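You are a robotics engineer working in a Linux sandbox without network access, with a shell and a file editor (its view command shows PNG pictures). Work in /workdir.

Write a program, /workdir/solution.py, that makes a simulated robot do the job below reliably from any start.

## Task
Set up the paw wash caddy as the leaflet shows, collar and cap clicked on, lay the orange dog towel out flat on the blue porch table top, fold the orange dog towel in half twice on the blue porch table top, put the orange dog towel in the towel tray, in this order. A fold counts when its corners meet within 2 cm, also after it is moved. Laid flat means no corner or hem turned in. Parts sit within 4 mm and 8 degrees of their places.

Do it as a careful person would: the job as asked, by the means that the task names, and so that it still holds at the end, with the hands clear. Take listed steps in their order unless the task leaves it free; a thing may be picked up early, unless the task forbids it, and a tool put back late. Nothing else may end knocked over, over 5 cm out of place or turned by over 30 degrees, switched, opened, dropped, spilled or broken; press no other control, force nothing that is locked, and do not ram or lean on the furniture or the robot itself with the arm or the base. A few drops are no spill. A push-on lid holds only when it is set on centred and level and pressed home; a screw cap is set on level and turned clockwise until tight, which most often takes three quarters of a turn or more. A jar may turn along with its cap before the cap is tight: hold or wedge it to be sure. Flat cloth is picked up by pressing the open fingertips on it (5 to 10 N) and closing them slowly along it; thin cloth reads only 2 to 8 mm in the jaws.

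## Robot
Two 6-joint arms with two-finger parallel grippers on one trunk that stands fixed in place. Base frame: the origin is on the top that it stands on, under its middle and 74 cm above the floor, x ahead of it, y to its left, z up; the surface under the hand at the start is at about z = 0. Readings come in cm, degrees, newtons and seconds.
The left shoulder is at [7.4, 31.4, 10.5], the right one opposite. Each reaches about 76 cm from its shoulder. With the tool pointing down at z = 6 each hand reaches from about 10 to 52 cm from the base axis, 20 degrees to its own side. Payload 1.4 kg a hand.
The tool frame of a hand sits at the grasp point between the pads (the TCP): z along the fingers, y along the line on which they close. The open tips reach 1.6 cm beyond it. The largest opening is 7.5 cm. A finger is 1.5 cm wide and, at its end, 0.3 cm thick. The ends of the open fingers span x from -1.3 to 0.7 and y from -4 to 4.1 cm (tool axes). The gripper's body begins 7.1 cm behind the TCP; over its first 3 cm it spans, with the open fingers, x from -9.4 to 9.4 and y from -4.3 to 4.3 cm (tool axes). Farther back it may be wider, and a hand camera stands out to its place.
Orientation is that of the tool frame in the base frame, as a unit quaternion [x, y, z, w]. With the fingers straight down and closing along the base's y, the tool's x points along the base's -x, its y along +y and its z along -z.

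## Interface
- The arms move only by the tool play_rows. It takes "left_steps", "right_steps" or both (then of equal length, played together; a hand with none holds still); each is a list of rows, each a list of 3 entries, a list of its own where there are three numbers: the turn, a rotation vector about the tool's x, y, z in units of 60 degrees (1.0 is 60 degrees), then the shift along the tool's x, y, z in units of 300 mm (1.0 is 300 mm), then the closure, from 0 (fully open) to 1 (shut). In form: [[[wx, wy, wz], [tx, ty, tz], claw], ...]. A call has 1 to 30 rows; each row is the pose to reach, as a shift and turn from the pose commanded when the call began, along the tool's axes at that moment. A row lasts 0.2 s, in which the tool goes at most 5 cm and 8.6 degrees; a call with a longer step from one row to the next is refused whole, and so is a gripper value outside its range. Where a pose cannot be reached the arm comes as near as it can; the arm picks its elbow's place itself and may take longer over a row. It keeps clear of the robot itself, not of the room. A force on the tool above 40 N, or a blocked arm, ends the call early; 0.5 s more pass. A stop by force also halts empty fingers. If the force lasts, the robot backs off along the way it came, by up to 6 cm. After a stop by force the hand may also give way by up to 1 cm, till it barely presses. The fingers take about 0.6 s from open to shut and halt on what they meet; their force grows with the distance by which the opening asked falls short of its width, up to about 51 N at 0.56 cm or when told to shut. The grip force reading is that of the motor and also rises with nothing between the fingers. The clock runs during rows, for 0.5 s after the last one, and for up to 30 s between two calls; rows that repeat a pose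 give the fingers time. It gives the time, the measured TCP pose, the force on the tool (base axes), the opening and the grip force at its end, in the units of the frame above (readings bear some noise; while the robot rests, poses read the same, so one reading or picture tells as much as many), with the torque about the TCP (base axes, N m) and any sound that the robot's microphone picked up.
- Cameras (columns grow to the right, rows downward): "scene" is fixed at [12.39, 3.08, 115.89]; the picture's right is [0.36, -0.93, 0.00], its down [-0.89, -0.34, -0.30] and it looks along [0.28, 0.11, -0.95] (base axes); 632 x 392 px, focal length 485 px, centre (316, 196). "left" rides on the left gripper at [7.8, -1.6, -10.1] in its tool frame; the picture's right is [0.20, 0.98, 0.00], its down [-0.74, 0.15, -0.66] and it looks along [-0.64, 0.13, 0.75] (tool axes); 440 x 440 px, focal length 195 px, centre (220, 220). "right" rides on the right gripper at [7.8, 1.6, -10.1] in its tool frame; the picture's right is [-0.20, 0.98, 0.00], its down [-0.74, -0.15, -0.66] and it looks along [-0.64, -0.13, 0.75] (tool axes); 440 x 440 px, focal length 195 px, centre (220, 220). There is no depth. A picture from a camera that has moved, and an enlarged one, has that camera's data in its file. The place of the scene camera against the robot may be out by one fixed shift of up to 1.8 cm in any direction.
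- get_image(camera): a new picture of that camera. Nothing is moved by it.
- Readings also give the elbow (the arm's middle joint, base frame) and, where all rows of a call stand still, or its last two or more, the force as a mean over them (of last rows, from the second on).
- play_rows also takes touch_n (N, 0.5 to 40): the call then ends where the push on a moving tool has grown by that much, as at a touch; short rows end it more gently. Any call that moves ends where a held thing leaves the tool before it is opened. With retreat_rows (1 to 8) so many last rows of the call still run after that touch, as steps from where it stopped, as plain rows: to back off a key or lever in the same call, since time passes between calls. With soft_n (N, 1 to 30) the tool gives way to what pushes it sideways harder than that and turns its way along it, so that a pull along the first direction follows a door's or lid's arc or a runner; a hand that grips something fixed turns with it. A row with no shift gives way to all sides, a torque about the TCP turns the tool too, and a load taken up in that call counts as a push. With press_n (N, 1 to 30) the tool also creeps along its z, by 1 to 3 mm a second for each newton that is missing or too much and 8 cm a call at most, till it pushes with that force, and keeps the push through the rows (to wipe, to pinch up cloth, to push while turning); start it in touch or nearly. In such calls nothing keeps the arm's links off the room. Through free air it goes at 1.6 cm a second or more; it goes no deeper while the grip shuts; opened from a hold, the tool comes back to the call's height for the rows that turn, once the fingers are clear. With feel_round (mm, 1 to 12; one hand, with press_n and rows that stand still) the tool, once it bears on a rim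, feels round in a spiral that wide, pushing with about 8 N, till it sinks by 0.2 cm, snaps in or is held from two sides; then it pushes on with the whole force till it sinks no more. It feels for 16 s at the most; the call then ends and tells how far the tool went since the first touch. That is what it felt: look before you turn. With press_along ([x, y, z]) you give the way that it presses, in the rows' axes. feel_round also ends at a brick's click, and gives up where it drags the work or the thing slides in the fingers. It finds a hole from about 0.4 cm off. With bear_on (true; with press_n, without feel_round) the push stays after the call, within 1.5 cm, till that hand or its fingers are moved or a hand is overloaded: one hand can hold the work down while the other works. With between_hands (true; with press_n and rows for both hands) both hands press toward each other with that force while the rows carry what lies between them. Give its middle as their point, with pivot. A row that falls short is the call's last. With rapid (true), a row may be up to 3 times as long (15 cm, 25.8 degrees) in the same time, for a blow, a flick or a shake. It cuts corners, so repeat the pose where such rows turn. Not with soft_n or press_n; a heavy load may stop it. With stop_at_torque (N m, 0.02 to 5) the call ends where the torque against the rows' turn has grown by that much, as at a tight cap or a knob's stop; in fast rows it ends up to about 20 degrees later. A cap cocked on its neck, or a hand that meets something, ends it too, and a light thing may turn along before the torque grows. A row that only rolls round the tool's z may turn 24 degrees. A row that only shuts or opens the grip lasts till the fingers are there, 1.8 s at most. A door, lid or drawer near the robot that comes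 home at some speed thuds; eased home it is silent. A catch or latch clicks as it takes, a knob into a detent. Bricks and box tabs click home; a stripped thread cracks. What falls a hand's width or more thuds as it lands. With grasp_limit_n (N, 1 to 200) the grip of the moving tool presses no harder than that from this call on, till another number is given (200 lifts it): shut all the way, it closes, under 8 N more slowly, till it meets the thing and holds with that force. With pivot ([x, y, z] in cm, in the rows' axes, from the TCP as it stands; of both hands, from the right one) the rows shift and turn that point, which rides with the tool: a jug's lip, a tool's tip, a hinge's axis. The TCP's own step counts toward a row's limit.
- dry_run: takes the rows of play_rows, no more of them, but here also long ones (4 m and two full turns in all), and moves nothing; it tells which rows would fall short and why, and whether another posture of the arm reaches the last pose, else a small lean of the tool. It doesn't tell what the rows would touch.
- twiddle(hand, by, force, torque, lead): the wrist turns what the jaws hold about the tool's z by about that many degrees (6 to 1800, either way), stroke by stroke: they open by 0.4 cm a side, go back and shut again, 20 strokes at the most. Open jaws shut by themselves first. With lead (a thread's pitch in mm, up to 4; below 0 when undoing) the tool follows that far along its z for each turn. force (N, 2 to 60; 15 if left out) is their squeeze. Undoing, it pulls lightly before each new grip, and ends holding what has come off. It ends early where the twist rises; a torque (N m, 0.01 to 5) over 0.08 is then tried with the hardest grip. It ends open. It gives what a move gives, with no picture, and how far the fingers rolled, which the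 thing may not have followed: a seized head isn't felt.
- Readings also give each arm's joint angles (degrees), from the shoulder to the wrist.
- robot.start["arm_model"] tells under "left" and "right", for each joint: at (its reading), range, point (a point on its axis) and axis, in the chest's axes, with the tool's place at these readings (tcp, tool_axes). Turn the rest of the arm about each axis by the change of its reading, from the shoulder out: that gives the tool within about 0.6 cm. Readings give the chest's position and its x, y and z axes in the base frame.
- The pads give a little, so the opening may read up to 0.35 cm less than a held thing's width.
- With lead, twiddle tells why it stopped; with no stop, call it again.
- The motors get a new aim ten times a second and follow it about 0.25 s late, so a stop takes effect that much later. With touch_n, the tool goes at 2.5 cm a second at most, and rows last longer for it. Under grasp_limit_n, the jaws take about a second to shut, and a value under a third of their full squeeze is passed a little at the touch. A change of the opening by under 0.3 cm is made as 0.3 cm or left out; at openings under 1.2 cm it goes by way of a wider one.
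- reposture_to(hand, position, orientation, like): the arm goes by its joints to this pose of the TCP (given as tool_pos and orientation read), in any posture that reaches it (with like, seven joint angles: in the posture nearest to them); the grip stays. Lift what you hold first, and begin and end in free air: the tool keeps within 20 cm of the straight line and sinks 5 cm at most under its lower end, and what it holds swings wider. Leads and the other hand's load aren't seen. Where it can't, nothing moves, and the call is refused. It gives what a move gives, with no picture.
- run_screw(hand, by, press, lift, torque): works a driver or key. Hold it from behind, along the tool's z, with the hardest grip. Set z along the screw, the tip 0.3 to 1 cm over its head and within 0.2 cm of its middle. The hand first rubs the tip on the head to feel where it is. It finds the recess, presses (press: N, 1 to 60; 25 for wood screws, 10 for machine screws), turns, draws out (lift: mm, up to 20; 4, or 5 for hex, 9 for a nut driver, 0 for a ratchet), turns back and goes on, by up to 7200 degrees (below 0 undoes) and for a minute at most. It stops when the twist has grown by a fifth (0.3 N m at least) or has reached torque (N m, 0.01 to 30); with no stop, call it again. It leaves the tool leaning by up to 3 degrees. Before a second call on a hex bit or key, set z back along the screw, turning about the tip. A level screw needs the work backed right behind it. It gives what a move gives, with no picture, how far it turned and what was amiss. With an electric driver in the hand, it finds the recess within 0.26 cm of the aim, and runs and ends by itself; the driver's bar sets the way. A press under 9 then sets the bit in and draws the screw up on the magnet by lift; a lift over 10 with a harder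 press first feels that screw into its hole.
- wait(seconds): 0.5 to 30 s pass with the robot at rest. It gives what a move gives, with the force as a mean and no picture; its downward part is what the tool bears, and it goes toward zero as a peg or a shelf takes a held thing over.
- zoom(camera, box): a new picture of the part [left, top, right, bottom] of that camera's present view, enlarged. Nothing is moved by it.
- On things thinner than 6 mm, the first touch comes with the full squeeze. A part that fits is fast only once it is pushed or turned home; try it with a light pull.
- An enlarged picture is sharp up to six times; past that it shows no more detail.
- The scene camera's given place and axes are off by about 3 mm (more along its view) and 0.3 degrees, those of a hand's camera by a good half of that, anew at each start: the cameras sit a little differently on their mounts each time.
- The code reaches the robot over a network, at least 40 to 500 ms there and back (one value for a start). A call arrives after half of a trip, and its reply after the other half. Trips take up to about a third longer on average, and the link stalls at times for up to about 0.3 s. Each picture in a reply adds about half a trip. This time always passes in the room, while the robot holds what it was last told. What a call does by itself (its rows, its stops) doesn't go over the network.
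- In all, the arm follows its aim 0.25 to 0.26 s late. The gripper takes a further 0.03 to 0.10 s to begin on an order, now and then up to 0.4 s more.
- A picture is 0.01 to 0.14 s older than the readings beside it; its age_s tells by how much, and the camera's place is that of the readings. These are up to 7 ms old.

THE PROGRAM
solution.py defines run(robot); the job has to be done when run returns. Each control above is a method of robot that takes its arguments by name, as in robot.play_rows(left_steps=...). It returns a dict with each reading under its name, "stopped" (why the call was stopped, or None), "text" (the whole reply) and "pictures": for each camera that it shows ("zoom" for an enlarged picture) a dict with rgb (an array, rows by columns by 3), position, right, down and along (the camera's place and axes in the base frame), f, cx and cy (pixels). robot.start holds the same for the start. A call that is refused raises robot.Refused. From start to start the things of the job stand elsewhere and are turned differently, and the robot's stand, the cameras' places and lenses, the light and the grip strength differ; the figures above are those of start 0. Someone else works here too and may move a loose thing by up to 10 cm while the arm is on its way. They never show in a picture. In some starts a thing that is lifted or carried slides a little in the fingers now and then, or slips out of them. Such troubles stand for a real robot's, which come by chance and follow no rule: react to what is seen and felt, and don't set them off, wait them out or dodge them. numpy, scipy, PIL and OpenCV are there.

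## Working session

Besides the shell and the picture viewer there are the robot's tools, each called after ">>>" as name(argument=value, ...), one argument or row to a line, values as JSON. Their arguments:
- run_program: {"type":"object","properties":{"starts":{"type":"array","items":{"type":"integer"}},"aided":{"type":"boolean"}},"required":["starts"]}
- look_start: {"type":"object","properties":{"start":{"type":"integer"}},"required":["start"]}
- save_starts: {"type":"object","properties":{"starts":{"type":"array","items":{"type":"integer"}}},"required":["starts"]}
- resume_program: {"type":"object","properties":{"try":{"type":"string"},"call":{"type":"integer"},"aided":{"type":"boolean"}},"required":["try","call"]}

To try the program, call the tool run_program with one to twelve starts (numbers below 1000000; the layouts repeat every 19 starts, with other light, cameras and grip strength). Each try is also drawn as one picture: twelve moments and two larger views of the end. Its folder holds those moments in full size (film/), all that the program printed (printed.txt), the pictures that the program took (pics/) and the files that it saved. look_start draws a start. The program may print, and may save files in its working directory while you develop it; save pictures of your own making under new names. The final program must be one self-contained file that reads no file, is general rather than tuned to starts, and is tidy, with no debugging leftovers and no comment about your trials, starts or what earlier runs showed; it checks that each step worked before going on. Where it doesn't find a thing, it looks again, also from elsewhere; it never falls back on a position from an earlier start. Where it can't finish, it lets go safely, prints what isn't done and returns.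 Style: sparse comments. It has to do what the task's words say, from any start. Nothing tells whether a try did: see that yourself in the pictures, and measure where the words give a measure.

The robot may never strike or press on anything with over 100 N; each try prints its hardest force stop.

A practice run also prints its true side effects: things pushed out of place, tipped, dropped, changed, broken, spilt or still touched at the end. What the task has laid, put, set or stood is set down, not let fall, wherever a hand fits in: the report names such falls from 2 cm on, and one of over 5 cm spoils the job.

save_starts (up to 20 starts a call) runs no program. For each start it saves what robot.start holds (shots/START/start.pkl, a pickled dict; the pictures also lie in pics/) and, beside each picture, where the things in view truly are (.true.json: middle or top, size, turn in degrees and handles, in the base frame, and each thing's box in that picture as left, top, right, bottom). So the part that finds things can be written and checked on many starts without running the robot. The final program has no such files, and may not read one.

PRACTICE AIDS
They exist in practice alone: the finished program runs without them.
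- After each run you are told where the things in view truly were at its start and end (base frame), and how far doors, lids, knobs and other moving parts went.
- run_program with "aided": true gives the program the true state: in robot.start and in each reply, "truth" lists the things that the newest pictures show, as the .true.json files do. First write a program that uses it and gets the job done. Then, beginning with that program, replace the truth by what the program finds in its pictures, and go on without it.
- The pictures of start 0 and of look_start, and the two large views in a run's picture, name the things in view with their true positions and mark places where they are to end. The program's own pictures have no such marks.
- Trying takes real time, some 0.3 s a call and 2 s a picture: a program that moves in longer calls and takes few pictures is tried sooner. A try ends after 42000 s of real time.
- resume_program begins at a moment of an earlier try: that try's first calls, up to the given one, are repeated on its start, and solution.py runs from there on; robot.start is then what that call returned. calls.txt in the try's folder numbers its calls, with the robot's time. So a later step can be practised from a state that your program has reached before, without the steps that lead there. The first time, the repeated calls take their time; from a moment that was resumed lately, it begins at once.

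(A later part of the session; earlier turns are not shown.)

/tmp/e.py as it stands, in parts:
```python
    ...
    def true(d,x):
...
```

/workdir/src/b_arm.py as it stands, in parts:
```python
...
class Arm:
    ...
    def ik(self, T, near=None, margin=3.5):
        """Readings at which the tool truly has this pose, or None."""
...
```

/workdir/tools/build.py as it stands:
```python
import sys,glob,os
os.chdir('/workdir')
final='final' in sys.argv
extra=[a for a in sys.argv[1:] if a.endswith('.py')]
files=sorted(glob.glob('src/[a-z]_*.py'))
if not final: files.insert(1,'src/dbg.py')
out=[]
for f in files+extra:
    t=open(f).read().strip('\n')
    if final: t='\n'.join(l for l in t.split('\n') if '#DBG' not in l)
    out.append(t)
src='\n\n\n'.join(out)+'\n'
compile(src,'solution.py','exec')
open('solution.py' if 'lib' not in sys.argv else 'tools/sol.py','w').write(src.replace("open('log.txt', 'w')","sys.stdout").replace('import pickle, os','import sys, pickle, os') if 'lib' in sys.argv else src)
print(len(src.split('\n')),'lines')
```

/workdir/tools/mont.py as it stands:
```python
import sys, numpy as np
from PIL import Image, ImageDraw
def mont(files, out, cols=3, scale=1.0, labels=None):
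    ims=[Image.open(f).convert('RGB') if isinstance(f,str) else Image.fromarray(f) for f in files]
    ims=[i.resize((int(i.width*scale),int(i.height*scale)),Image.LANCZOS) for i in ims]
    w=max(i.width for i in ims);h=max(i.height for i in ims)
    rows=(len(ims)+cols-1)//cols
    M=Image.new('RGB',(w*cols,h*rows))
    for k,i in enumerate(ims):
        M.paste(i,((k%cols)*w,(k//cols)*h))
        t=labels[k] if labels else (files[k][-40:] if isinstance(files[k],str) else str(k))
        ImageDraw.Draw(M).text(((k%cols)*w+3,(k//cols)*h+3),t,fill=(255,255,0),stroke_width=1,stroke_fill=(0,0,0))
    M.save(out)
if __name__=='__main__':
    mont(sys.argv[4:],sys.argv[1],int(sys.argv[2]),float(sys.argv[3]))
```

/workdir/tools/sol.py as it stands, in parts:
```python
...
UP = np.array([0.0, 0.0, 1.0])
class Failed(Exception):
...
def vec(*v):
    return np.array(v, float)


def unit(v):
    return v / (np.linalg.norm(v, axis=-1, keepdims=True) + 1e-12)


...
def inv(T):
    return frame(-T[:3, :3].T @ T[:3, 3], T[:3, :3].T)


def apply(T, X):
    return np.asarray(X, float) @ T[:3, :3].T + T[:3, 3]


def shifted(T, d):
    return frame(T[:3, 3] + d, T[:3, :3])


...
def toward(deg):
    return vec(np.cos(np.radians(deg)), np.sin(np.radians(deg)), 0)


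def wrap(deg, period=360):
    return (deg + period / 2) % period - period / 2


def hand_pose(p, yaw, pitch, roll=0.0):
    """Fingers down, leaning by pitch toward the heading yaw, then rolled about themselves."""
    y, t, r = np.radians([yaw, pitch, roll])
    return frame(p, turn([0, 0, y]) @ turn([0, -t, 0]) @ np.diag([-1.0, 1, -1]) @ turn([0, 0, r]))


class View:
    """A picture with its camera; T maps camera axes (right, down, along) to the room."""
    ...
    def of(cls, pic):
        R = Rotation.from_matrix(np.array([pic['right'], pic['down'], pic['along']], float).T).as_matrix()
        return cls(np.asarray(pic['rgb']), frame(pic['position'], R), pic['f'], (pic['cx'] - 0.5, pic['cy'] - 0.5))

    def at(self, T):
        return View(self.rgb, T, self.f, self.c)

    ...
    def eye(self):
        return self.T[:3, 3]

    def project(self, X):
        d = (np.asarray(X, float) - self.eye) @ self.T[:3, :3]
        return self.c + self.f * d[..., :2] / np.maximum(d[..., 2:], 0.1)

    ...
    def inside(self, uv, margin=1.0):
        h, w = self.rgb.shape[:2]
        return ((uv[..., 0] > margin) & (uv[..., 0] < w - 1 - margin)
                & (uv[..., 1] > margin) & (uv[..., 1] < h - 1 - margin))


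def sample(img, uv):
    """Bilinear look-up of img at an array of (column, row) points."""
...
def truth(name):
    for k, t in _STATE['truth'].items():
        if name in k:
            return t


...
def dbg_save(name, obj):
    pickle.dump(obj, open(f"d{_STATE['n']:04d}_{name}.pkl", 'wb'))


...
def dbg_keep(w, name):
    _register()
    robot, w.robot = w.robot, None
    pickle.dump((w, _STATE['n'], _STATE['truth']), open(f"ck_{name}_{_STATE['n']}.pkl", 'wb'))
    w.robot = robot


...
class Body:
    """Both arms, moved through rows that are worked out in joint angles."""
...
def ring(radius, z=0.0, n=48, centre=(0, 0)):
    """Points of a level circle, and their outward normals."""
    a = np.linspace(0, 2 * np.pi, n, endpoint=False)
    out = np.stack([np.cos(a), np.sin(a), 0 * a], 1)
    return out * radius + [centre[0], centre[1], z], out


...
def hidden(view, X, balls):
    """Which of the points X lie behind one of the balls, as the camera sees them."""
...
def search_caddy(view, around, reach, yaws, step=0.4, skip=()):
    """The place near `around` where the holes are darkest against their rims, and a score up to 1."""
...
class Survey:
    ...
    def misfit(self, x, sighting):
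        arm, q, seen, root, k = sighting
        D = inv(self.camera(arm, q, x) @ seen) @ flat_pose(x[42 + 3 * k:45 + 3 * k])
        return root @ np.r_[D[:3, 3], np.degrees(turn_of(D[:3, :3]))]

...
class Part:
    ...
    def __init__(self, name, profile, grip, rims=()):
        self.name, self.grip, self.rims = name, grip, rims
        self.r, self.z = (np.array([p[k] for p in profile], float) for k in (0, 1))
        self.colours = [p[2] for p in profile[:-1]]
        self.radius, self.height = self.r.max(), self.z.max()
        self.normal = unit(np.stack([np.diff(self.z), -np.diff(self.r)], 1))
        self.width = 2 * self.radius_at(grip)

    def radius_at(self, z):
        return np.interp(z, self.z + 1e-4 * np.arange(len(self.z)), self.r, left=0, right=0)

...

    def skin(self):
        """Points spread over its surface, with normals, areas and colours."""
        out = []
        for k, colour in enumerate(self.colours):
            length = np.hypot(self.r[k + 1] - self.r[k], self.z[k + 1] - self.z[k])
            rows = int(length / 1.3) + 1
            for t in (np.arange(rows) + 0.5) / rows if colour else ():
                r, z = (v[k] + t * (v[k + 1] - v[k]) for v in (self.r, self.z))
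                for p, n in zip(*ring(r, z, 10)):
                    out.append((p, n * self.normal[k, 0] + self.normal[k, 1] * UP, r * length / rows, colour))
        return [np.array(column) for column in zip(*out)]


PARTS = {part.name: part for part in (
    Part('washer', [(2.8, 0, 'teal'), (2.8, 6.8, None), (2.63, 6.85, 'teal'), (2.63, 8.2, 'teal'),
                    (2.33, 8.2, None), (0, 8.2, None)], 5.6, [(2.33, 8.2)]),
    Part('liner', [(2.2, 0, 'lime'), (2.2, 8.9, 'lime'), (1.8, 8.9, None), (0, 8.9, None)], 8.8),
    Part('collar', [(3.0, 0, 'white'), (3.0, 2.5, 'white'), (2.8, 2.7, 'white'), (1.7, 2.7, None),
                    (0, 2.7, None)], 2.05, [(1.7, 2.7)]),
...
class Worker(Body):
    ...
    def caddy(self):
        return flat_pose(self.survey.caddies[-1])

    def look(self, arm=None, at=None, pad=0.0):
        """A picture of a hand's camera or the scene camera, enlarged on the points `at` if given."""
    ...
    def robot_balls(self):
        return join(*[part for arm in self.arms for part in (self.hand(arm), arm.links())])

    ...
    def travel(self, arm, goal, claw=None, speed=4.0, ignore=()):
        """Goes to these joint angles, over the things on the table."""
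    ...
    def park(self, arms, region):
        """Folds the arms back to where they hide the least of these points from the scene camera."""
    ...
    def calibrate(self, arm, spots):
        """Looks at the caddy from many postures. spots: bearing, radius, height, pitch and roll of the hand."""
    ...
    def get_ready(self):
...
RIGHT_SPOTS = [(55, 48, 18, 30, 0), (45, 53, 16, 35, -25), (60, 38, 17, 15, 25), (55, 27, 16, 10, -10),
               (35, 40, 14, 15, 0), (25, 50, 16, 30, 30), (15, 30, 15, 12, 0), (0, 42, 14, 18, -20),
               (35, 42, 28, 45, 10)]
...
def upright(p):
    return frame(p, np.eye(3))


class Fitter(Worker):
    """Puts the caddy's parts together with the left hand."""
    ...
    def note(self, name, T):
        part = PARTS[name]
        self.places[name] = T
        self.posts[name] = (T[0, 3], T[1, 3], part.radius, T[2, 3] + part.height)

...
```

```bash
cd /workdir && python3 tools/build.py lib && cat > /tmp/c.py <<'E'
import sys,glob,pickle,json; sys.path.insert(0,'/workdir/tools')
from sol import *
KEYS=[('washer','washer'),('soap','soap'),('balm','balm stick'),('brush','brush'),('liner','liner'),('collar','collar'),('cap','cap')]
def load(s,cam='scene'):
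    st=pickle.load(open(f'/workdir/shots/{s}/start.pkl','rb')); v=View.of(st['pictures'][cam])
    tr={t['name']:t for t in json.load(open(f'/workdir/shots/{s}/pics/000_{cam}.true.json'))['things']}
    return st,v,tr
def find(tr,k):
    for n,t in tr.items():
        if k in n: return t
def lin(rgb,blur=0.6):
    L=np.log(cv2.GaussianBlur(rgb.astype(np.float32),(0,0),blur)+4)
    return np.dstack([L[...,0]-L[...,1],L[...,2]-L[...,1],L.mean(2)])
if __name__=='__main__':
  S={}
  for s in range(19):
    st,v,tr=load(s); c=find(tr,'caddy')
    if c is None: continue
    place,score=search_caddy(v,c['centre'],4,[-2,0,2],0.2)
    d=np.r_[place[:2]-c['centre'][:2],0]; v=v.at(shifted(v.T,-d)); img=lin(v.rgb)
    G=np.array([(x,y,0) for x in range(25,60,2) for y in range(-20,66,2)],float); u=v.project(G); t=sample(img,u[v.inside(u)])
    blue=t[t[:,1]-t[:,0]>np.percentile(t[:,1]-t[:,0],40)]; ref=np.median(blue,0)
    S.setdefault('table',[]).append(ref)
    S.setdefault('caddy',[]).append(np.median(sample(img,v.project(np.array(c['centre'])+[(0,0,1.5),(0,-1,1.5),(-1,0,1.5)])),0)-ref)
    tw=find(tr,'dog towel'); t=sample(img,v.project(np.array(tw['centre'])+[(x,y,0) for x in(-3,0,3) for y in (-3,0,3)])); S.setdefault('towel',[]).append(np.median(t,0)-ref)
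    for n,k in KEYS:
        t=find(tr,k)
        if t is None: continue
        P,N,A,C=PARTS[n].skin(); W=P+np.array(t['centre'])*[1,1,0]; cos=(unit(v.eye-W)*N).sum(1)
        for col in set(C):
            for top in (0,1):
              m=(C==col)&(cos>.3)&((N[:,2]>.5)==top)
              if m.sum()>1: S.setdefault(n+' '+col+' top'*top,[]).append(np.median(sample(img,v.project(W[m])),0)-ref)
  for k,a in sorted(S.items()):
    a=np.array(a); print(f'{k:18s}',len(a),np.median(a,0),np.percentile(a,15,0),np.percentile(a,85,0))
E
python3 /tmp/c.py
```

```text
1134 lines
balm label         8 [ 0.37 -0.17 -0.42] [ 0.27 -0.25 -0.57] [ 0.41 -0.1  -0.2 ]
balm pink          8 [ 0.72  0.01 -0.86] [ 0.62 -0.16 -1.02] [ 0.79  0.09 -0.79]
balm pink top      19 [ 0.35 -0.21 -0.35] [ 0.25 -0.23 -0.54] [ 0.44 -0.12 -0.22]
balm wax           8 [ 0.42 -0.43 -0.35] [ 0.36 -0.47 -0.53] [ 0.5  -0.38 -0.09]
balm wax top       19 [ 0.24 -0.39  0.25] [ 0.18 -0.43  0.19] [ 0.26 -0.31  0.33]
brush bristle      13 [ 0.1  -0.22 -0.85] [ 0.07 -0.28 -1.06] [ 0.22 -0.09 -0.67]
brush wood         16 [ 0.6  -0.63 -1.31] [ 0.47 -0.76 -1.64] [ 0.65 -0.43 -1.15]
brush wood top     19 [ 0.51 -0.46 -0.58] [ 0.38 -0.55 -0.71] [ 0.56 -0.34 -0.48]
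caddy              19 [ 0.02  0.04 -0.51] [-0.01  0.02 -0.94] [ 0.03  0.07 -0.49]
cap pink           12 [ 0.71  0.17 -1.01] [ 0.44  0.1  -1.21] [ 0.85  0.29 -0.84]
cap pink top       19 [ 0.91  0.13 -0.27] [ 0.75  0.06 -0.34] [ 1.01  0.17 -0.2 ]
collar white       12 [ 0.12 -0.11 -0.37] [ 0.06 -0.16 -0.51] [ 0.15 -0.08 -0.26]
collar white top   19 [ 0.17 -0.13  0.34] [ 0.13 -0.16  0.08] [ 0.19 -0.11  0.43]
liner lime         7 [-0.15 -1.15 -0.99] [-0.27 -1.35 -1.34] [-0.11 -1.02 -0.91]
liner lime top     19 [-0.01 -0.73 -0.12] [-0.04 -0.81 -0.22] [ 0.02 -0.64 -0.01]
soap amber         8 [ 0.42 -0.51 -0.72] [ 0.37 -0.63 -0.84] [ 0.48 -0.46 -0.56]
soap amber top     19 [ 0.31 -0.28 -0.13] [ 0.24 -0.37 -0.25] [ 0.35 -0.22 -0.01]
soap label         8 [ 0.22 -0.26 -0.23] [ 0.19 -0.31 -0.45] [ 0.24 -0.21 -0.12]
soap white         8 [ 0.28 -0.32 -0.15] [ 0.24 -0.38 -0.27] [ 0.31 -0.23 -0.04]
soap white top     19 [ 0.18 -0.15  0.42] [ 0.14 -0.18  0.33] [ 0.21 -0.11  0.48]
table              19 [-0.18  0.15  5.05] [-0.23  0.09  4.98] [-0.11  0.18  5.14]
towel              19 [ 1.11 -0.67 -1.02] [ 1.01 -0.74 -1.28] [ 1.16 -0.56 -0.82]
washer teal        7 [-1.05 -0.06 -1.17] [-1.36 -0.12 -1.35] [-0.85 -0.03 -0.94]
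washer teal top    19 [-0.33 -0.09 -0.36] [-0.62 -0.12 -0.54] [-0.31 -0.05 -0.25]
```

```bash
cd /workdir && cat > /tmp/true.py <<'E'
KEYS=[('washer',)*2,('soap',)*2,('balm','balm stick'),('brush',)*2,('liner',)*2,('collar',)*2,('cap',)*2]

def true_frame(w):
    return w.caddy@inv(upright(np.array(truth('caddy')['centre'])*[1,1,0]))

def true_parts(w):
    G=true_frame(w)
    w.posts={}
    for n,k in KEYS:
        w.note(n,upright(apply(G,np.array(truth(k)['centre'])*[1,1,0])))
    for i,p in enumerate(apply(w.caddy,[(x,y,0) for x in(-5,0,5) for y in (-5,0,5)])): w.posts[f'caddy{i}']=(p[0],p[1],3.5,3)
    c=truth('dog towel')['centre']; w.posts['towel']=(c[0],c[1],14,6)
E
cat > /tmp/exp.py <<'E'
def run(robot):
    w=Fitter(robot); w.get_ready(); A=w.left
    dbg_keep(w,'ready'); out=[]
    def keep(v,kind): out.append((kind,v.rgb,v.T,v.f,v.c,w.robot_balls()))
    keep(w.look(),'scene')
    for y in (15,48): keep(w.look(None,np.array([(x,y+d,z) for x in (20,58) for d in (-19,19) for z in (0,10)],float)),'zoom')
    for b,r,h,p in [(-30,30,23,30),(0,28,23,30),(35,30,23,30),(0,40,22,30)]:
        w.travel(A,A.ik(hand_pose(A.base+r*toward(b)+h*UP,b,p))); keep(w.look(A),'hand')
    G=true_frame(w)
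    dbg_save('views',(out,{n:apply(G,np.array(truth(k)['centre'])*[1,1,0]) for n,k in KEYS if truth(k)},w.caddy))
    print([round(float(np.linalg.norm(w.survey.misfit(np.r_[w.survey.x,np.ravel(w.survey.caddies)],s))),1) for s in w.survey.sightings])
E
python3 tools/build.py /tmp/true.py /tmp/exp.py
```

```text
1161 lines
```

>>> run_program(
  starts=[22,23,24,29,31,32],
  aided=true,
)

```text
start 22: the program crashed; ended at 64 s after 39 calls; force stops 0; side effects: none; picture: runs/011_start22/film.png
truly, at the start (base frame, cm): paw washer middle [35.2, 34.6, 4.1], turned 52.0 degrees; paw soap middle [30.8, 25.4, 5.0], turned -177.0 degrees; paw balm stick middle [34.9, 18.6, 3.8], turned -42.0 degrees; mud brush middle [26.9, 38.0, 3.5], turned 85.0 degrees; bristle liner middle [37.3, 10.0, 4.5], turned -123.0 degrees; splash collar middle [43.3, 43.8, 1.4], turned 8.0 degrees; balm cap middle [27.6, 30.7, 1.1], turned -114.0 degrees; orange dog towel middle [45.0, -1.4, 2.2], its own corners [[47.9, -4.6, 0.3], [57.4, 1.2, 0.3], [49.7, -1.9, 4.3], [31.8, -15.3, 1.2]], 28% lying open; blue porch table top top [57.5, 0.0, 0.0], turned -180.0 degrees; tray top [40.0, -35.0, 0.4], turned -90.0 degrees; towel tray middle [40.0, -35.0, 1.5], turned -90.0 degrees; paw wash caddy middle [50.0, 29.5, 1.5], turned -90.0 degrees; leaflet middle [74.1, 29.0, 13.3], turned -87.0 degrees
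truly, at the end (base frame, cm): paw washer middle [35.2, 34.6, 4.1], turned 52.0 degrees; paw soap middle [30.8, 25.4, 5.0], turned -177.0 degrees; paw balm stick middle [34.9, 18.6, 3.8], turned -42.0 degrees; mud brush middle [26.9, 38.0, 3.5], turned 85.0 degrees; bristle liner middle [37.3, 10.0, 4.5], turned -123.0 degrees; splash collar middle [43.3, 43.8, 1.4], turned 8.0 degrees; balm cap middle [27.6, 30.7, 1.1], turned -114.0 degrees; orange dog towel middle [45.0, -1.4, 2.2], its own corners [[47.9, -4.6, 0.3], [57.4, 1.2, 0.3], [49.7, -1.9, 4.3], [31.8, -15.3, 1.2]], 28% lying open; tray top [40.0, -35.0, 0.4], turned -90.0 degrees; towel tray middle [40.0, -35.0, 1.5], turned -90.0 degrees; paw wash caddy middle [50.0, 29.5, 1.5], turned -90.0 degrees
Traceback (most recent call last):
  File "solution.py", line 1151, in run
    w=Fitter(robot); w.get_ready(); A=w.left
                     ~~~~~~~~~~~^^
  File "solution.py", line 948, in get_ready
    self.calibrate(self.right, RIGHT_SPOTS)
    ~~~~~~~~~~~~~~^^^^^^^^^^^^^^^^^^^^^^^^^
  File "solution.py", line 936, in calibrate
    raise Failed(f'the {arm.side} hand camera did not see the caddy often enough')
<run_path>.Failed: the right hand camera did not see the caddy often enough

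start 23: the program ran to its end; ended at 102 s after 53 calls; force stops 0; side effects: none; picture: runs/011_start23/film.png
truly, at the start (base frame, cm): paw washer middle [32.0, 25.2, 4.1], turned -89.0 degrees; paw soap middle [32.0, 7.6, 5.0], turned -179.0 degrees; paw balm stick middle [43.2, 9.4, 3.8], turned -41.0 degrees; mud brush middle [32.2, 38.1, 3.5], turned -168.0 degrees; bristle liner middle [34.8, 32.0, 4.5], turned 176.0 degrees; splash collar middle [45.3, 48.6, 1.4], turned -81.0 degrees; balm cap middle [38.2, 41.3, 1.1], turned 52.0 degrees; orange dog towel middle [47.0, 2.2, 2.3], its own corners [[51.4, -0.2, 0.3], [57.6, 9.7, 0.3], [50.7, 2.9, 4.2], [37.4, -12.6, 2.9]], 27% lying open; blue porch table top top [57.5, 0.0, 0.0], turned -180.0 degrees; tray top [40.0, -35.0, 0.4], turned -90.0 degrees; towel tray middle [40.0, -35.0, 1.5], turned -90.0 degrees; paw wash caddy middle [50.0, 29.5, 1.5], turned -90.0 degrees; leaflet middle [72.4, 21.9, 13.3], turned -89.0 degrees
truly, at the end (base frame, cm): paw washer middle [32.0, 25.2, 4.1], turned -89.0 degrees; paw soap middle [32.0, 7.6, 5.0], turned -179.0 degrees; paw balm stick middle [43.2, 9.4, 3.8], turned -41.0 degrees; mud brush middle [32.2, 38.1, 3.5], turned -168.0 degrees; bristle liner middle [34.8, 32.0, 4.5], turned 176.0 degrees; splash collar middle [45.3, 48.6, 1.4], turned -81.0 degrees; balm cap middle [38.2, 41.3, 1.1], turned 52.0 degrees; orange dog towel middle [47.0, 2.2, 2.3], its own corners [[51.4, -0.2, 0.3], [57.6, 9.7, 0.3], [50.7, 2.9, 4.2], [37.4, -12.6, 2.9]], 27% lying open; blue porch table top top [57.5, 0.0, 0.0], turned -180.0 degrees; tray top [40.0, -35.0, 0.4], turned -90.0 degrees; paw wash caddy middle [50.0, 29.5, 1.5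], turned -90.0 degrees; towel tray middle [40.0, -35.0, 1.5], turned -90.0 degrees; leaflet middle [72.4, 21.9, 13.3], turned -89.0 degrees
[0.8, 1.2, 3.6, 2.2, 4.3, 3.4, 2.0, 3.0, 3.0, 1.8, 3.9, 4.2, 3.1, 3.4, 4.0, 2.1, 4.0, 5.1]

start 24: the program crashed; ended at 64 s after 39 calls; force stops 0; side effects: none; picture: runs/011_start24/film.png
truly, at the start (base frame, cm): paw washer middle [45.1, 16.4, 4.1], turned 170.0 degrees; paw soap middle [25.8, 9.4, 5.0], turned -90.0 degrees; paw balm stick middle [34.1, 25.6, 3.8], turned -173.0 degrees; mud brush middle [22.5, 56.5, 3.5], turned 172.0 degrees; bristle liner middle [36.5, 13.9, 4.5], turned 174.0 degrees; splash collar middle [41.2, 45.6, 1.4], turned -108.0 degrees; balm cap middle [27.9, 33.3, 1.1], turned 99.0 degrees; orange dog towel middle [41.3, 0.7, 2.2], its own corners [[44.5, -2.1, 0.6], [53.6, 2.4, 0.3], [45.4, -0.1, 3.0], [29.4, -13.2, 1.2]], 28% lying open; blue porch table top top [52.5, 0.0, 0.0], turned -180.0 degrees; tray top [35.0, -35.0, 0.4], turned -90.0 degrees; paw wash caddy middle [45.0, 29.5, 1.5], turned -90.0 degrees; towel tray middle [35.0, -35.0, 1.5], turned -90.0 degrees; leaflet middle [69.8, 22.8, 13.3], turned -75.0 degrees
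truly, at the end (base frame, cm): paw washer middle [45.1, 16.4, 4.1], turned 170.0 degrees; paw soap middle [25.8, 9.4, 5.0], turned -90.0 degrees; paw balm stick middle [34.1, 25.6, 3.8], turned -173.0 degrees; mud brush middle [22.5, 56.5, 3.5], turned 172.0 degrees; bristle liner middle [36.5, 13.9, 4.5], turned 174.0 degrees; splash collar middle [41.2, 45.6, 1.4], turned -108.0 degrees; balm cap middle [27.9, 33.3, 1.1], turned 99.0 degrees; orange dog towel middle [41.3, 0.7, 2.2], its own corners [[44.5, -2.1, 0.6], [53.6, 2.4, 0.3], [45.4, -0.1, 3.0], [29.4, -13.2, 1.2]], 28% lying open; blue porch table top top [52.5, 0.0, 0.0], turned -180.0 degrees; tray top [35.0, -35.0, 0.4], turned -90.0 degrees; towel tray middle [35.0, -35.0, 1.5], turned -90.0 degrees; paw wash caddy middle [45.0, 29.5, 1.5], turned -90.0 degrees; leaflet middle [69.8, 22.8, 13.3], turned -75.0 degrees
Traceback (most recent call last):
  File "solution.py", line 1151, in run
    w=Fitter(robot); w.get_ready(); A=w.left
                     ~~~~~~~~~~~^^
  File "solution.py", line 948, in get_ready
    self.calibrate(self.right, RIGHT_SPOTS)
    ~~~~~~~~~~~~~~^^^^^^^^^^^^^^^^^^^^^^^^^
  File "solution.py", line 936, in calibrate
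    raise Failed(f'the {arm.side} hand camera did not see the caddy often enough')
<run_path>.Failed: the right hand camera did not see the caddy often enough

start 29: the program ran to its end; ended at 83 s after 49 calls; force stops 0; side effects: none; picture: runs/011_start29/film.png
truly, at the start (base frame, cm): paw washer middle [32.6, 27.6, 4.1], turned -110.0 degrees; paw soap middle [30.5, 18.6, 5.0], turned -151.0 degrees; paw balm stick middle [43.9, 9.7, 3.8], turned 4.0 degrees; mud brush middle [23.3, 20.6, 3.5], turned 19.0 degrees; bristle liner middle [31.7, 37.0, 4.5], turned 178.0 degrees; splash collar middle [43.8, 45.5, 1.4], turned -131.0 degrees; balm cap middle [28.9, 42.9, 1.1], turned -38.0 degrees; orange dog towel middle [46.2, 2.2, 2.3], its own corners [[49.8, 0.7, 0.3], [54.5, 10.8, 0.3], [49.2, 4.8, 5.5], [42.4, -12.4, 0.3]], 25% lying open; blue porch table top top [57.5, 0.0, 0.0], turned -180.0 degrees; tray top [40.0, -35.0, 0.4], turned -90.0 degrees; towel tray middle [40.0, -35.0, 1.5], turned -90.0 degrees; paw wash caddy middle [50.0, 29.5, 1.5], turned -90.0 degrees; leaflet middle [74.1, 32.7, 13.3], turned -99.0 degrees
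truly, at the end (base frame, cm): paw washer middle [25.5, 27.0, 4.1], turned -113.0 degrees; paw soap middle [30.5, 18.6, 5.0], turned -151.0 degrees; paw balm stick middle [43.9, 9.7, 3.8], turned 4.0 degrees; mud brush middle [23.3, 20.6, 3.5], turned 19.0 degrees; bristle liner middle [31.7, 37.0, 4.5], turned 178.0 degrees; splash collar middle [43.8, 45.5, 1.4], turned -131.0 degrees; balm cap middle [28.9, 42.9, 1.1], turned -38.0 degrees; orange dog towel middle [46.2, 2.2, 2.3], its own corners [[49.8, 0.7, 0.3], [54.5, 10.8, 0.3], [49.2, 4.8, 5.5], [42.4, -12.4, 0.3]], 25% lying open; blue porch table top top [57.5, 0.0, 0.0], turned -180.0 degrees; tray top [40.0, -35.0, 0.4], turned -90.0 degrees; paw wash caddy middle [50.0, 29.5, 1.5], turned -90.0 degrees; towel tray middle [40.0, -35.0, 1.5], turned -90.0 degrees; leaflet middle [74.1, 32.7, 13.3], turned -99.0 degrees
[0.4, 1.1, 2.5, 1.0, 1.8, 2.3, 1.4, 2.3, 1.2, 1.1, 3.5, 2.0, 1.5, 1.2, 1.5, 1.1]

start 31: the program ran to its end; ended at 97 s after 55 calls; force stops 0; side effects: none; picture: runs/011_start31/film.png
truly, at the start (base frame, cm): paw washer middle [32.3, 5.9, 4.1], turned 176.0 degrees; paw soap middle [25.3, 29.3, 5.0], turned 2.0 degrees; paw balm stick middle [34.9, 15.8, 3.8], turned -2.0 degrees; mud brush middle [31.0, 33.1, 3.5], turned 152.0 degrees; bristle liner middle [37.9, 29.0, 4.5], turned -98.0 degrees; splash collar middle [44.6, 49.1, 1.4], turned -167.0 degrees; balm cap middle [35.0, 52.1, 1.1], turned 51.0 degrees; orange dog towel middle [42.3, -0.8, 2.2], its own corners [[48.3, -0.3, 0.3], [51.7, 8.2, 0.3], [46.1, 0.0, 6.0], [32.0, -15.2, 2.3]], 26% lying open; blue porch table top top [57.5, 0.0, 0.0], turned -180.0 degrees; tray top [40.0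, -35.0, 0.4], turned -90.0 degrees; towel tray middle [40.0, -35.0, 1.5], turned -90.0 degrees; paw wash caddy middle [50.0, 29.5, 1.5], turned -90.0 degrees
truly, at the end (base frame, cm): paw washer middle [32.3, 5.9, 4.1], turned 176.0 degrees; paw soap middle [25.3, 29.3, 5.0], turned 2.0 degrees; paw balm stick middle [34.9, 15.8, 3.8], turned -2.0 degrees; mud brush middle [31.0, 33.1, 3.5], turned 152.0 degrees; bristle liner middle [37.9, 29.0, 4.5], turned -98.0 degrees; splash collar middle [44.6, 49.1, 1.4], turned -167.0 degrees; balm cap middle [35.0, 52.1, 1.1], turned 51.0 degrees; orange dog towel middle [42.3, -0.8, 2.2], its own corners [[48.3, -0.3, 0.3], [51.7, 8.2, 0.3], [46.1, 0.0, 6.0], [32.0, -15.2, 2.3]], 26% lying open; blue porch table top top [57.5, 0.0, 0.0], turned -180.0 degrees; tray top [40.0, -35.0, 0.4], turned -90.0 degrees; paw wash caddy middle [50.0, 29.5, 1.5], turned -90.0 degrees; towel tray middle [40.0, -35.0, 1.5], turned -90.0 degrees; leaflet middle [70.9, 18.2, 13.3], turned -88.0 degrees
[0.5, 0.8, 3.0, 2.3, 3.6, 3.2, 2.0, 3.5, 2.5, 3.8, 2.0, 3.3, 3.8, 1.9, 3.4, 4.5, 2.0, 2.8, 2.5]

start 32: the program ran to its end; ended at 87 s after 51 calls; force stops 0; side effects: none; picture: runs/011_start32/film.png
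truly, at the start (base frame, cm): paw washer middle [35.0, 18.2, 4.1], turned -166.0 degrees; paw soap middle [34.2, 9.9, 5.0], turned 145.0 degrees; paw balm stick middle [25.1, 20.5, 3.8], turned -127.0 degrees; mud brush middle [39.0, 36.3, 3.5], turned 163.0 degrees; bristle liner middle [32.5, 31.2, 4.5], turned 99.0 degrees; splash collar middle [31.5, 44.2, 1.4], turned -4.0 degrees; balm cap middle [32.3, 52.9, 1.1], turned -130.0 degrees; orange dog towel middle [40.1, -4.9, 2.1], its own corners [[45.3, -5.2, 0.3], [49.5, 2.1, 0.3], [46.1, -5.8, 2.7], [35.3, -22.7, 0.3]], 29% lying open; blue porch table top top [57.5, 0.0, 0.0], turned -180.0 degrees; tray top [40.0, -35.0, 0.4], turned -90.0 degrees; towel tray middle [40.0, -35.0, 1.5], turned -90.0 degrees; paw wash caddy middle [50.0, 29.5, 1.5], turned -90.0 degrees
truly, at the end (base frame, cm): paw washer middle [35.0, 18.2, 4.1], turned -166.0 degrees; paw soap middle [34.2, 9.9, 5.0], turned 145.0 degrees; paw balm stick middle [25.1, 20.5, 3.8], turned -127.0 degrees; mud brush middle [39.0, 36.3, 3.5], turned 163.0 degrees; bristle liner middle [32.5, 31.2, 4.5], turned 99.0 degrees; splash collar middle [31.5, 44.2, 1.4], turned -4.0 degrees; balm cap middle [32.3, 52.9, 1.1], turned -130.0 degrees; orange dog towel middle [40.1, -4.9, 2.1], its own corners [[45.3, -5.2, 0.3], [49.5, 2.1, 0.3], [46.1, -5.8, 2.7], [35.3, -22.7, 0.3]], 29% lying open; blue porch table top top [57.5, 0.0, 0.0], turned -180.0 degrees; tray top [40.0, -35.0, 0.4], turned -90.0 degrees; paw wash caddy middle [50.0, 29.5, 1.5], turned -90.0 degrees; towel tray middle [40.0, -35.0, 1.5], turned -90.0 degrees; leaflet middle [76.1, 27.3, 13.3], turned -79.0 degrees
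[0.3, 1.3, 2.8, 2.1, 3.1, 2.5, 1.5, 2.0, 1.7, 1.8, 1.8, 3.7, 2.3, 1.6, 1.5, 1.8, 1.7]
```

```bash
cd /workdir && for s in 22 24 29; do grep -E "sight right|no viewpoint" runs/011_start$s/log.txt | cut -c1-120; echo; done; ls runs/011_start22/pics | tail -12 | tr '\n' ' '; python3 tools/mont.py v/a.png 5 0.7 $(ls runs/011_start22/pics/*.png | tail -5) $(ls runs/011_start24/pics/*.png | tail -5)
```

```text
[8 t=11 r=8] no viewpoint 1
[20 t=29 r=22] no viewpoint 8
[20 t=29 r=22] no viewpoint 9
[20 t=29 r=22] no viewpoint 10
[23 t=37 r=27] sight right [-0.03  2.02  2.7 ] [ 1.11 -0.88  3.24] 0.39
[25 t=40 r=29] sight right [-6.42  9.19 -0.66] [0.85 0.14 1.81] 0.39
[27 t=43 r=31] sight right [ 7.02  1.27 -0.71] [ 0.35 -2.04  5.31] 0.32
[29 t=45 r=33] sight right [ 3.83  4.56 -1.7 ] [ 1.55  1.03 12.14] 0.28
[31 t=50 r=37] sight right [4.18 2.21 0.25] [-2.49 -1.75 -4.16] 0.3
[33 t=54 r=39] sight right [-6.2   7.37 -0.01] [0.54 0.52 3.4 ] 0.23
[35 t=58 r=42] sight right [ 0.79 -1.41 -0.34] [-1.88 -0.44 10.21] 0.24
[37 t=60 r=44] sight right [3.39 3.69 0.84] [ 1.49 -3.08 -1.28] 0.54
[39 t=64 r=46] sight right [ 5.06  2.09 -0.34] [ 1.09 -1.38  9.06] 0.29

[8 t=13 r=9] no viewpoint 1
[20 t=33 r=24] no viewpoint 8
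[20 t=33 r=25] no viewpoint 9
[20 t=33 r=25] no viewpoint 10
[23 t=41 r=29] sight right [-6.61  1.79  0.52] [-1.89 -0.36 -8.84] 0.3
[25 t=43 r=31] sight right [-7.37  4.32 -0.5 ] [-0.57  3.95  6.2 ] 0.4
[27 t=46 r=33] sight right [ 4.95  6.09 -0.34] [ 0.58 -4.73  2.31] 0.3
[29 t=48 r=35] sight right [-1.26 -0.73 -0.34] [3.27 0.14 7.62] 0.15
[31 t=51 r=38] sight right [1.43 2.07 0.43] [ 1.37 -3.47 -2.03] 0.3
[33 t=54 r=40] sight right [ 1.5   5.58 -0.86] [ 2.08 -3.18  3.71] 0.44
[35 t=59 r=43] sight right [-6.3   2.98  0.07] [0.83 0.96 0.35] 0.21
[37 t=61 r=45] sight right [-0.68 -2.12  0.31] [ 0.83 -0.16 -9.02] 0.34
[39 t=64 r=48] sight right [1.82 6.75 0.39] [ 3.76 -1.18  4.66] 0.4

[8 t=15 r=11] no viewpoint 1
[20 t=32 r=24] no viewpoint 8
[20 t=32 r=25] no viewpoint 9
[20 t=32 r=25] no viewpoint 10
[23 t=41 r=30] sight right [0.09 1.93 0.8 ] [-1.33 -2.59  4.61] 0.99
[25 t=45 r=33] sight right [ 0.01 -0.19 -0.53] [-0.41  0.11 -0.38] 0.99
[27 t=48 r=35] sight right [-0.65  0.64  0.35] [ 0.25 -0.1   1.41] 1.0
[29 t=50 r=37] sight right [ 0.59 -0.5  -0.25] [-0.22  0.01 -0.56] 1.0
[29 t=50 r=37] no viewpoint 4
[31 t=54 r=40] sight right [-0.39  0.11 -0.38] [-0.5  -0.34 -0.05] 1.0
[33 t=58 r=43] sight right [-0.11  0.02 -0.37] [-0.21  0.32 -0.09] 0.93
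[35 t=62 r=46] sight right [0.48 0.2  0.02] [ 0.09 -0.04 -0.47] 0.95
[37 t=66 r=49] sight right [-0.1   0.15 -0.  ] [ 0.01 -0.1   0.32] 0.98

035_zoom.json 035_zoom.png 038_zoom.json 038_zoom.png 040_zoom.json 040_zoom.png 043_zoom.json 043_zoom.png 045_zoom.json 045_zoom.png 048_zoom.json 048_zoom.png 
```

View /workdir/v/a.png

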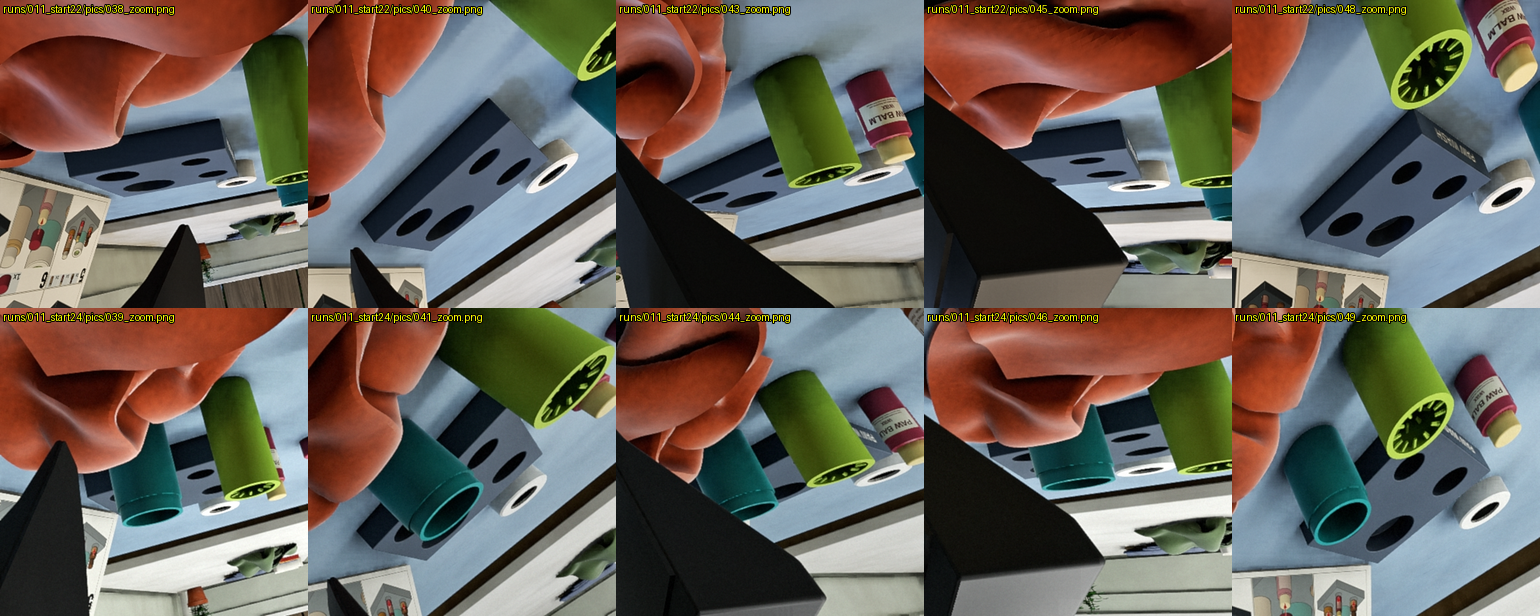

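```bash
cd /workdir
python3 - <<'E'
p='src/m_job.py'; s=open(p).read()
s=s.replace("""        self.calibrate(self.right, RIGHT_SPOTS)
        self.park([self.right], table)
""","")
open(p,'w').write(s)
E
cat > src/f_find.py <<'E'
# Hue (degrees), its spread, least saturation and the range of brightness, all against the table top.
COLOURS = {'teal': (176, 16, 0.42, -2.4, 0.2), 'lime': (253, 14, 0.5, -2.0, 0.5), 'pink': (18, 14, 0.42, -1.9, 0.3),
           'amber': (300, 13, 0.42, -1.4, 0.4), 'wood': (312, 12, 0.38, -2.4, -0.3), 'wax': (293, 18, 0.18, -0.7, 0.7),
           'towel': (331, 10, 0.6, -2.8, 0.2)}
TABLE_TINT = vec(-0.17, 0.14)


def tints(rgb, blur=0.7):
    L = np.log(cv2.GaussianBlur(rgb.astype(np.float32), (0, 0), blur) + 4)
    return np.dstack([L[..., 0] - L[..., 1], L[..., 2] - L[..., 1], L.mean(2)])


def table_tone(view, blockers):
    """The tints of the bare table top in this view."""
    X = np.array([(x, y, 0) for x in range(24, 58) for y in range(-22, 68)], float)
    uv = view.project(X)
    t = sample(tints(view.rgb), uv[view.inside(uv) & ~hidden(view, X, blockers)])
    t = t[(np.abs(t[:, :2] - TABLE_TINT).max(1) < 0.3) & (t[:, 2] > np.median(t[:, 2]) - 0.15)]
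    if len(t) < 20:
        raise Failed('the table top is not in view')
    return np.median(t[t[:, 1] - t[:, 0] >= np.percentile(t[:, 1] - t[:, 0], 30)], 0)


def ramp(v, lo, hi):
    return np.clip((v - lo) / (hi - lo), 0, 1)


def colour_maps(rgb, table, names=None):
    """How well each pixel fits each colour, from 0 to 1."""
    t = tints(rgb) - np.float32(np.r_[table[:2] - TABLE_TINT, table[2]])
    a, b, light = t[..., 0], t[..., 1], t[..., 2]
    hue, strength = np.degrees(np.arctan2(b, a)), np.hypot(a, b)
    maps = {name: np.exp(-(wrap(hue - h) / (1.3 * spread)) ** 4) * ramp(strength, 0.6 * least, least)
            * ramp(light, lo - 0.3, lo) * ramp(light, hi + 0.3, hi)
            for name, (h, spread, least, lo, hi) in COLOURS.items() if names is None or name in names}
    pale = ramp(np.hypot(a - 0.03, b + 0.04), 0.24, 0.14) * ramp(b - a, 0.2, 0.08)
    maps['white'] = pale * ramp(light, -1.3, -0.9)
    maps['label'] = ramp(np.hypot(a - 0.1, b + 0.13), 0.35, 0.2) * ramp(light, -1.4, -1.0)
    maps['bristle'] = ramp(np.hypot(a - 0.05, b + 0.15), 0.35, 0.2) * ramp(light, -0.1, -0.4) * ramp(light, -2.2, -1.8)
    return {name: m.astype(np.float32) for name, m in maps.items()}


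def silhouette(view, part, T, grow=0.0):
    """Convex outline of a part in the picture."""
    P = np.vstack([ring(r + grow, z + grow * np.sign(z - 1), 14)[0] for r, z in zip(part.r[:-1], part.z[:-1])])
    return cv2.convexHull(np.clip(view.project(apply(T, P)), -3000, 3000).astype(np.int32))


class Evidence:
    """The colours of a view, and which of its pixels are free of the robot and of what is known."""

    def __init__(self, view, table, blockers):
        self.view, self.maps = view, colour_maps(view.rgb, table)
        self.free = np.ones(view.rgb.shape[:2], np.float32)
        depth = (blockers[0] - view.eye) @ view.T[:3, 2]
        for uv, far, r in zip(view.project(blockers[0]), depth, blockers[1]):
            if far > r + 0.5 and np.abs(uv).max() < 3000:
                cv2.circle(self.free, (int(uv[0]), int(uv[1])), int(view.f * r / far + 1), 0, -1)
        self.free[[0, -1]], self.free[:, [0, -1]] = 0, 0

    def explain(self, part, T):
        if (T[:3, 3] - self.view.eye) @ self.view.T[:3, 2] > 4:
            cv2.fillConvexPoly(self.free, silhouette(self.view, part, T, 0.25), 0)

    def rate(self, part, R, spots):
        """For the part, turned by R, at each of these spots: how well it fits, and how much of it shows."""
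        view = self.view
        P, N, area, colours = part.skin
        W = spots[:, None] + P @ R.T
        way = unit(view.eye - W)
        uv = view.project(W)
        shown = area * np.clip((way * (N @ R.T)).sum(2) - 0.15, 0, 1) * ((W - view.eye) @ view.T[:3, 2] > 3)
        weight = shown * sample(self.free, uv)
        fits, counts = 0, 0
        for colour in set(colours):
            on = colours == colour
            m = np.maximum(self.maps[colour], 0.8 * self.maps[colours[0]]) if colour == 'label' else self.maps[colour]
            total = weight[:, on].sum(1) + 1e-9
            fits, counts = fits + (sample(m, uv[:, on]) * weight[:, on]).sum(1) / total ** 0.5, counts + total ** 0.5
        # Just outside of it, its colours should end.
        axis, middle = R[:, 2], spots + R[:, 2] * part.height / 2
        sight = unit(view.eye - middle)
        across = unit(np.cross(sight, axis) + 1e-6)
        ahead = np.cross(across, sight)
        flat = np.cross(across, axis)
        halo = [middle + t * part.height * axis + s * (part.radius + 0.7) * across for t in (-0.35, 0, 0.35) for s in (1, -1)]
        halo += [middle + s * (part.height / 2 * axis + 0.7 * ahead + k * flat * -part.radius_at(part.height / 2 * (1 + 0.95 * s)))
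                 + d * 0.6 * part.radius * across for s in (1, -1) for d in (-1, 0, 1)
                 for k in [np.sign((sight * axis).sum(1))[:, None] * (1 - 0.2 * abs(d))]]
        uv = view.project(np.stack(halo, 1))
        own = np.max([self.maps[c] for c in set(colours) - {'label', 'bristle'}], 0)
        spill = sample(own * self.free, uv).mean(1)
        return fits / counts - 0.9 * spill, weight.sum(1) / (shown.sum(1) + 1e-9)


def locate(evidence, part, R, spots):
    """The best of these spots for the part in all the views: index, score and how much was seen."""
    rated = np.array([e.rate(part, R, spots) for e in evidence])
    seen = rated[:, 1] ** 2
    score = (rated[:, 0] * seen).sum(0) / (seen.sum(0) + 0.15)
    k = score.argmax()
    return k, score[k], seen[:, k].sum()


def grid(xs, ys, step, z=0.0):
    X, Y = np.meshgrid(np.arange(xs[0], xs[1] + 1e-6, step), np.arange(ys[0], ys[1] + 1e-6, step))
    return np.stack([X.ravel(), Y.ravel(), np.full(X.size, z)], 1)


def search_standing(evidence, part, spots):
    """Where among these spots the part stands, and the score of that."""
    likely = np.zeros(len(spots), bool)
    for e in evidence:
        own = np.max([e.maps[c] for c in set(part.skin[3]) - {'label', 'bristle'}], 0)
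        likely |= sample(cv2.dilate(own * e.free, np.ones((5, 5))), e.view.project(spots + (part.height - 0.3) * UP + [0.8 * part.r[-2], 0, 0])) > 0.3
    if not likely.any():
        return spots[0], 0.0
    spot = spots[likely][locate(evidence, part, np.eye(3), spots[likely])[0]]
    near = spot + grid((-0.6, 0.6), (-0.6, 0.6), 0.15)
    k, score, _ = locate(evidence, part, np.eye(3), near)
    return near[k], score
E
python3 - <<'E'
p='/workdir/src/e_parts.py'; s=open(p).read()
s=s.replace("    def skin(self):","    def spread(self):")
s=s.replace("        self.width = 2 * self.radius_at(grip)\n","        self.width = 2 * self.radius_at(grip)\n        self.skin = self.spread()\n")
open(p,'w').write(s)
E
python3 tools/build.py lib; cat > /tmp/d.py <<'E'
import sys,glob,pickle,json,time; sys.path.insert(0,'/workdir/tools'); sys.path.insert(0,'/tmp')
from sol import *; from mont import mont
ims=[]
for f in sorted(glob.glob('/workdir/runs/011*/d*views.pkl')):
    out,tr,C=pickle.load(open(f,'rb')); V=[(k,View(rgb,T,ff,c),b) for k,rgb,T,ff,c,b in out]
    for kinds in (['scene'],['zoom'],['hand']):
        t0=time.time()
        E=[Evidence(v,table_tone(v,b),b) for k,v,b in V if k in kinds]; spots=grid((18,62),(-8,72),0.6); line=''
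        for n in ['washer','liner','soap','balm','brush','collar','cap']:
            p,s=search_standing(E,PARTS[n],spots)
            for e in E: e.explain(PARTS[n],upright(p))
            line+=f' {n} {np.linalg.norm(p-tr[n]):.1f}/{s:.2f}'
        print(f[18:26],kinds,line,round(time.time()-t0,1))
    for k,v,b in V[1:2]+V[4:5]:
        e=Evidence(v,table_tone(v,b),b); col=dict(teal=(0,200,200),lime=(0,255,0),pink=(255,0,255),amber=(255,200,0),wood=(140,60,0),wax=(255,255,120),towel=(255,0,0),white=(255,255,255))
        m=np.max([e.maps[c][...,None]*np.array(x) for c,x in col.items()],0)+(1-e.free[...,None])*np.array([0,0,90]); ims+=[v.rgb,np.clip(m,0,255).astype(np.uint8)]
mont(ims,'/workdir/v/a.png',4,0.7)
E
python3 /tmp/d.py
```

```text
1256 lines
start23/ ['scene']  washer 0.6/0.57 liner 0.7/0.38 soap 49.4/0.26 balm 13.4/0.27 brush 0.1/0.45 collar 0.5/0.52 cap 0.3/0.36 0.3
start23/ ['zoom']  washer 0.3/0.77 liner 0.1/0.52 soap 19.1/0.36 balm 13.7/0.36 brush 15.4/0.38 collar 0.7/0.65 cap 1.8/0.55 0.6
start23/ ['hand']  washer 0.1/0.45 liner 0.8/0.49 soap 0.8/0.42 balm 1.5/0.43 brush 30.5/0.53 collar 0.8/0.53 cap 0.7/0.44 1.8
start29/ ['scene']  washer 0.3/0.60 liner 0.5/0.45 soap 0.1/0.52 balm 0.4/0.44 brush 0.4/0.55 collar 0.4/0.55 cap 0.5/0.45 0.3
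start29/ ['zoom']  washer 0.2/0.70 liner 0.1/0.59 soap 0.6/0.48 balm 0.6/0.55 brush 0.4/0.54 collar 0.3/0.63 cap 0.5/0.56 0.6
start29/ ['hand']  washer 12.3/0.09 liner 0.3/0.46 soap 0.2/0.46 balm 0.6/0.51 brush 20.5/0.29 collar 0.8/0.66 cap 0.7/0.18 1.0
start31/ ['scene']  washer 0.5/0.58 liner 0.3/0.47 soap 36.3/0.36 balm 0.3/0.33 brush 0.4/0.44 collar 0.5/0.55 cap 0.6/0.44 0.3
start31/ ['zoom']  washer 0.1/0.78 liner 0.1/0.55 soap 0.2/0.39 balm 0.1/0.46 brush 0.8/0.47 collar 0.5/0.59 cap 0.7/0.50 0.7
start31/ ['hand']  washer 0.7/0.53 liner 0.2/0.50 soap 34.9/0.27 balm 0.3/0.53 brush 0.2/0.52 collar 1.0/0.46 cap 0.9/0.45 1.8
start32/ ['scene']  washer 0.8/0.48 liner 2.1/0.40 soap 0.3/0.28 balm 0.2/0.28 brush 0.2/0.43 collar 0.6/0.49 cap 0.5/0.39 0.3
start32/ ['zoom']  washer 0.3/0.60 liner 1.4/0.51 soap 0.0/0.34 balm 0.2/0.46 brush 0.2/0.47 collar 0.7/0.59 cap 0.6/0.50 0.6
start32/ ['hand']  washer 0.2/0.69 liner 0.2/0.55 soap 0.8/0.46 balm 35.8/0.35 brush 0.8/0.48 collar 0.4/0.67 cap 0.7/0.50 1.6
```

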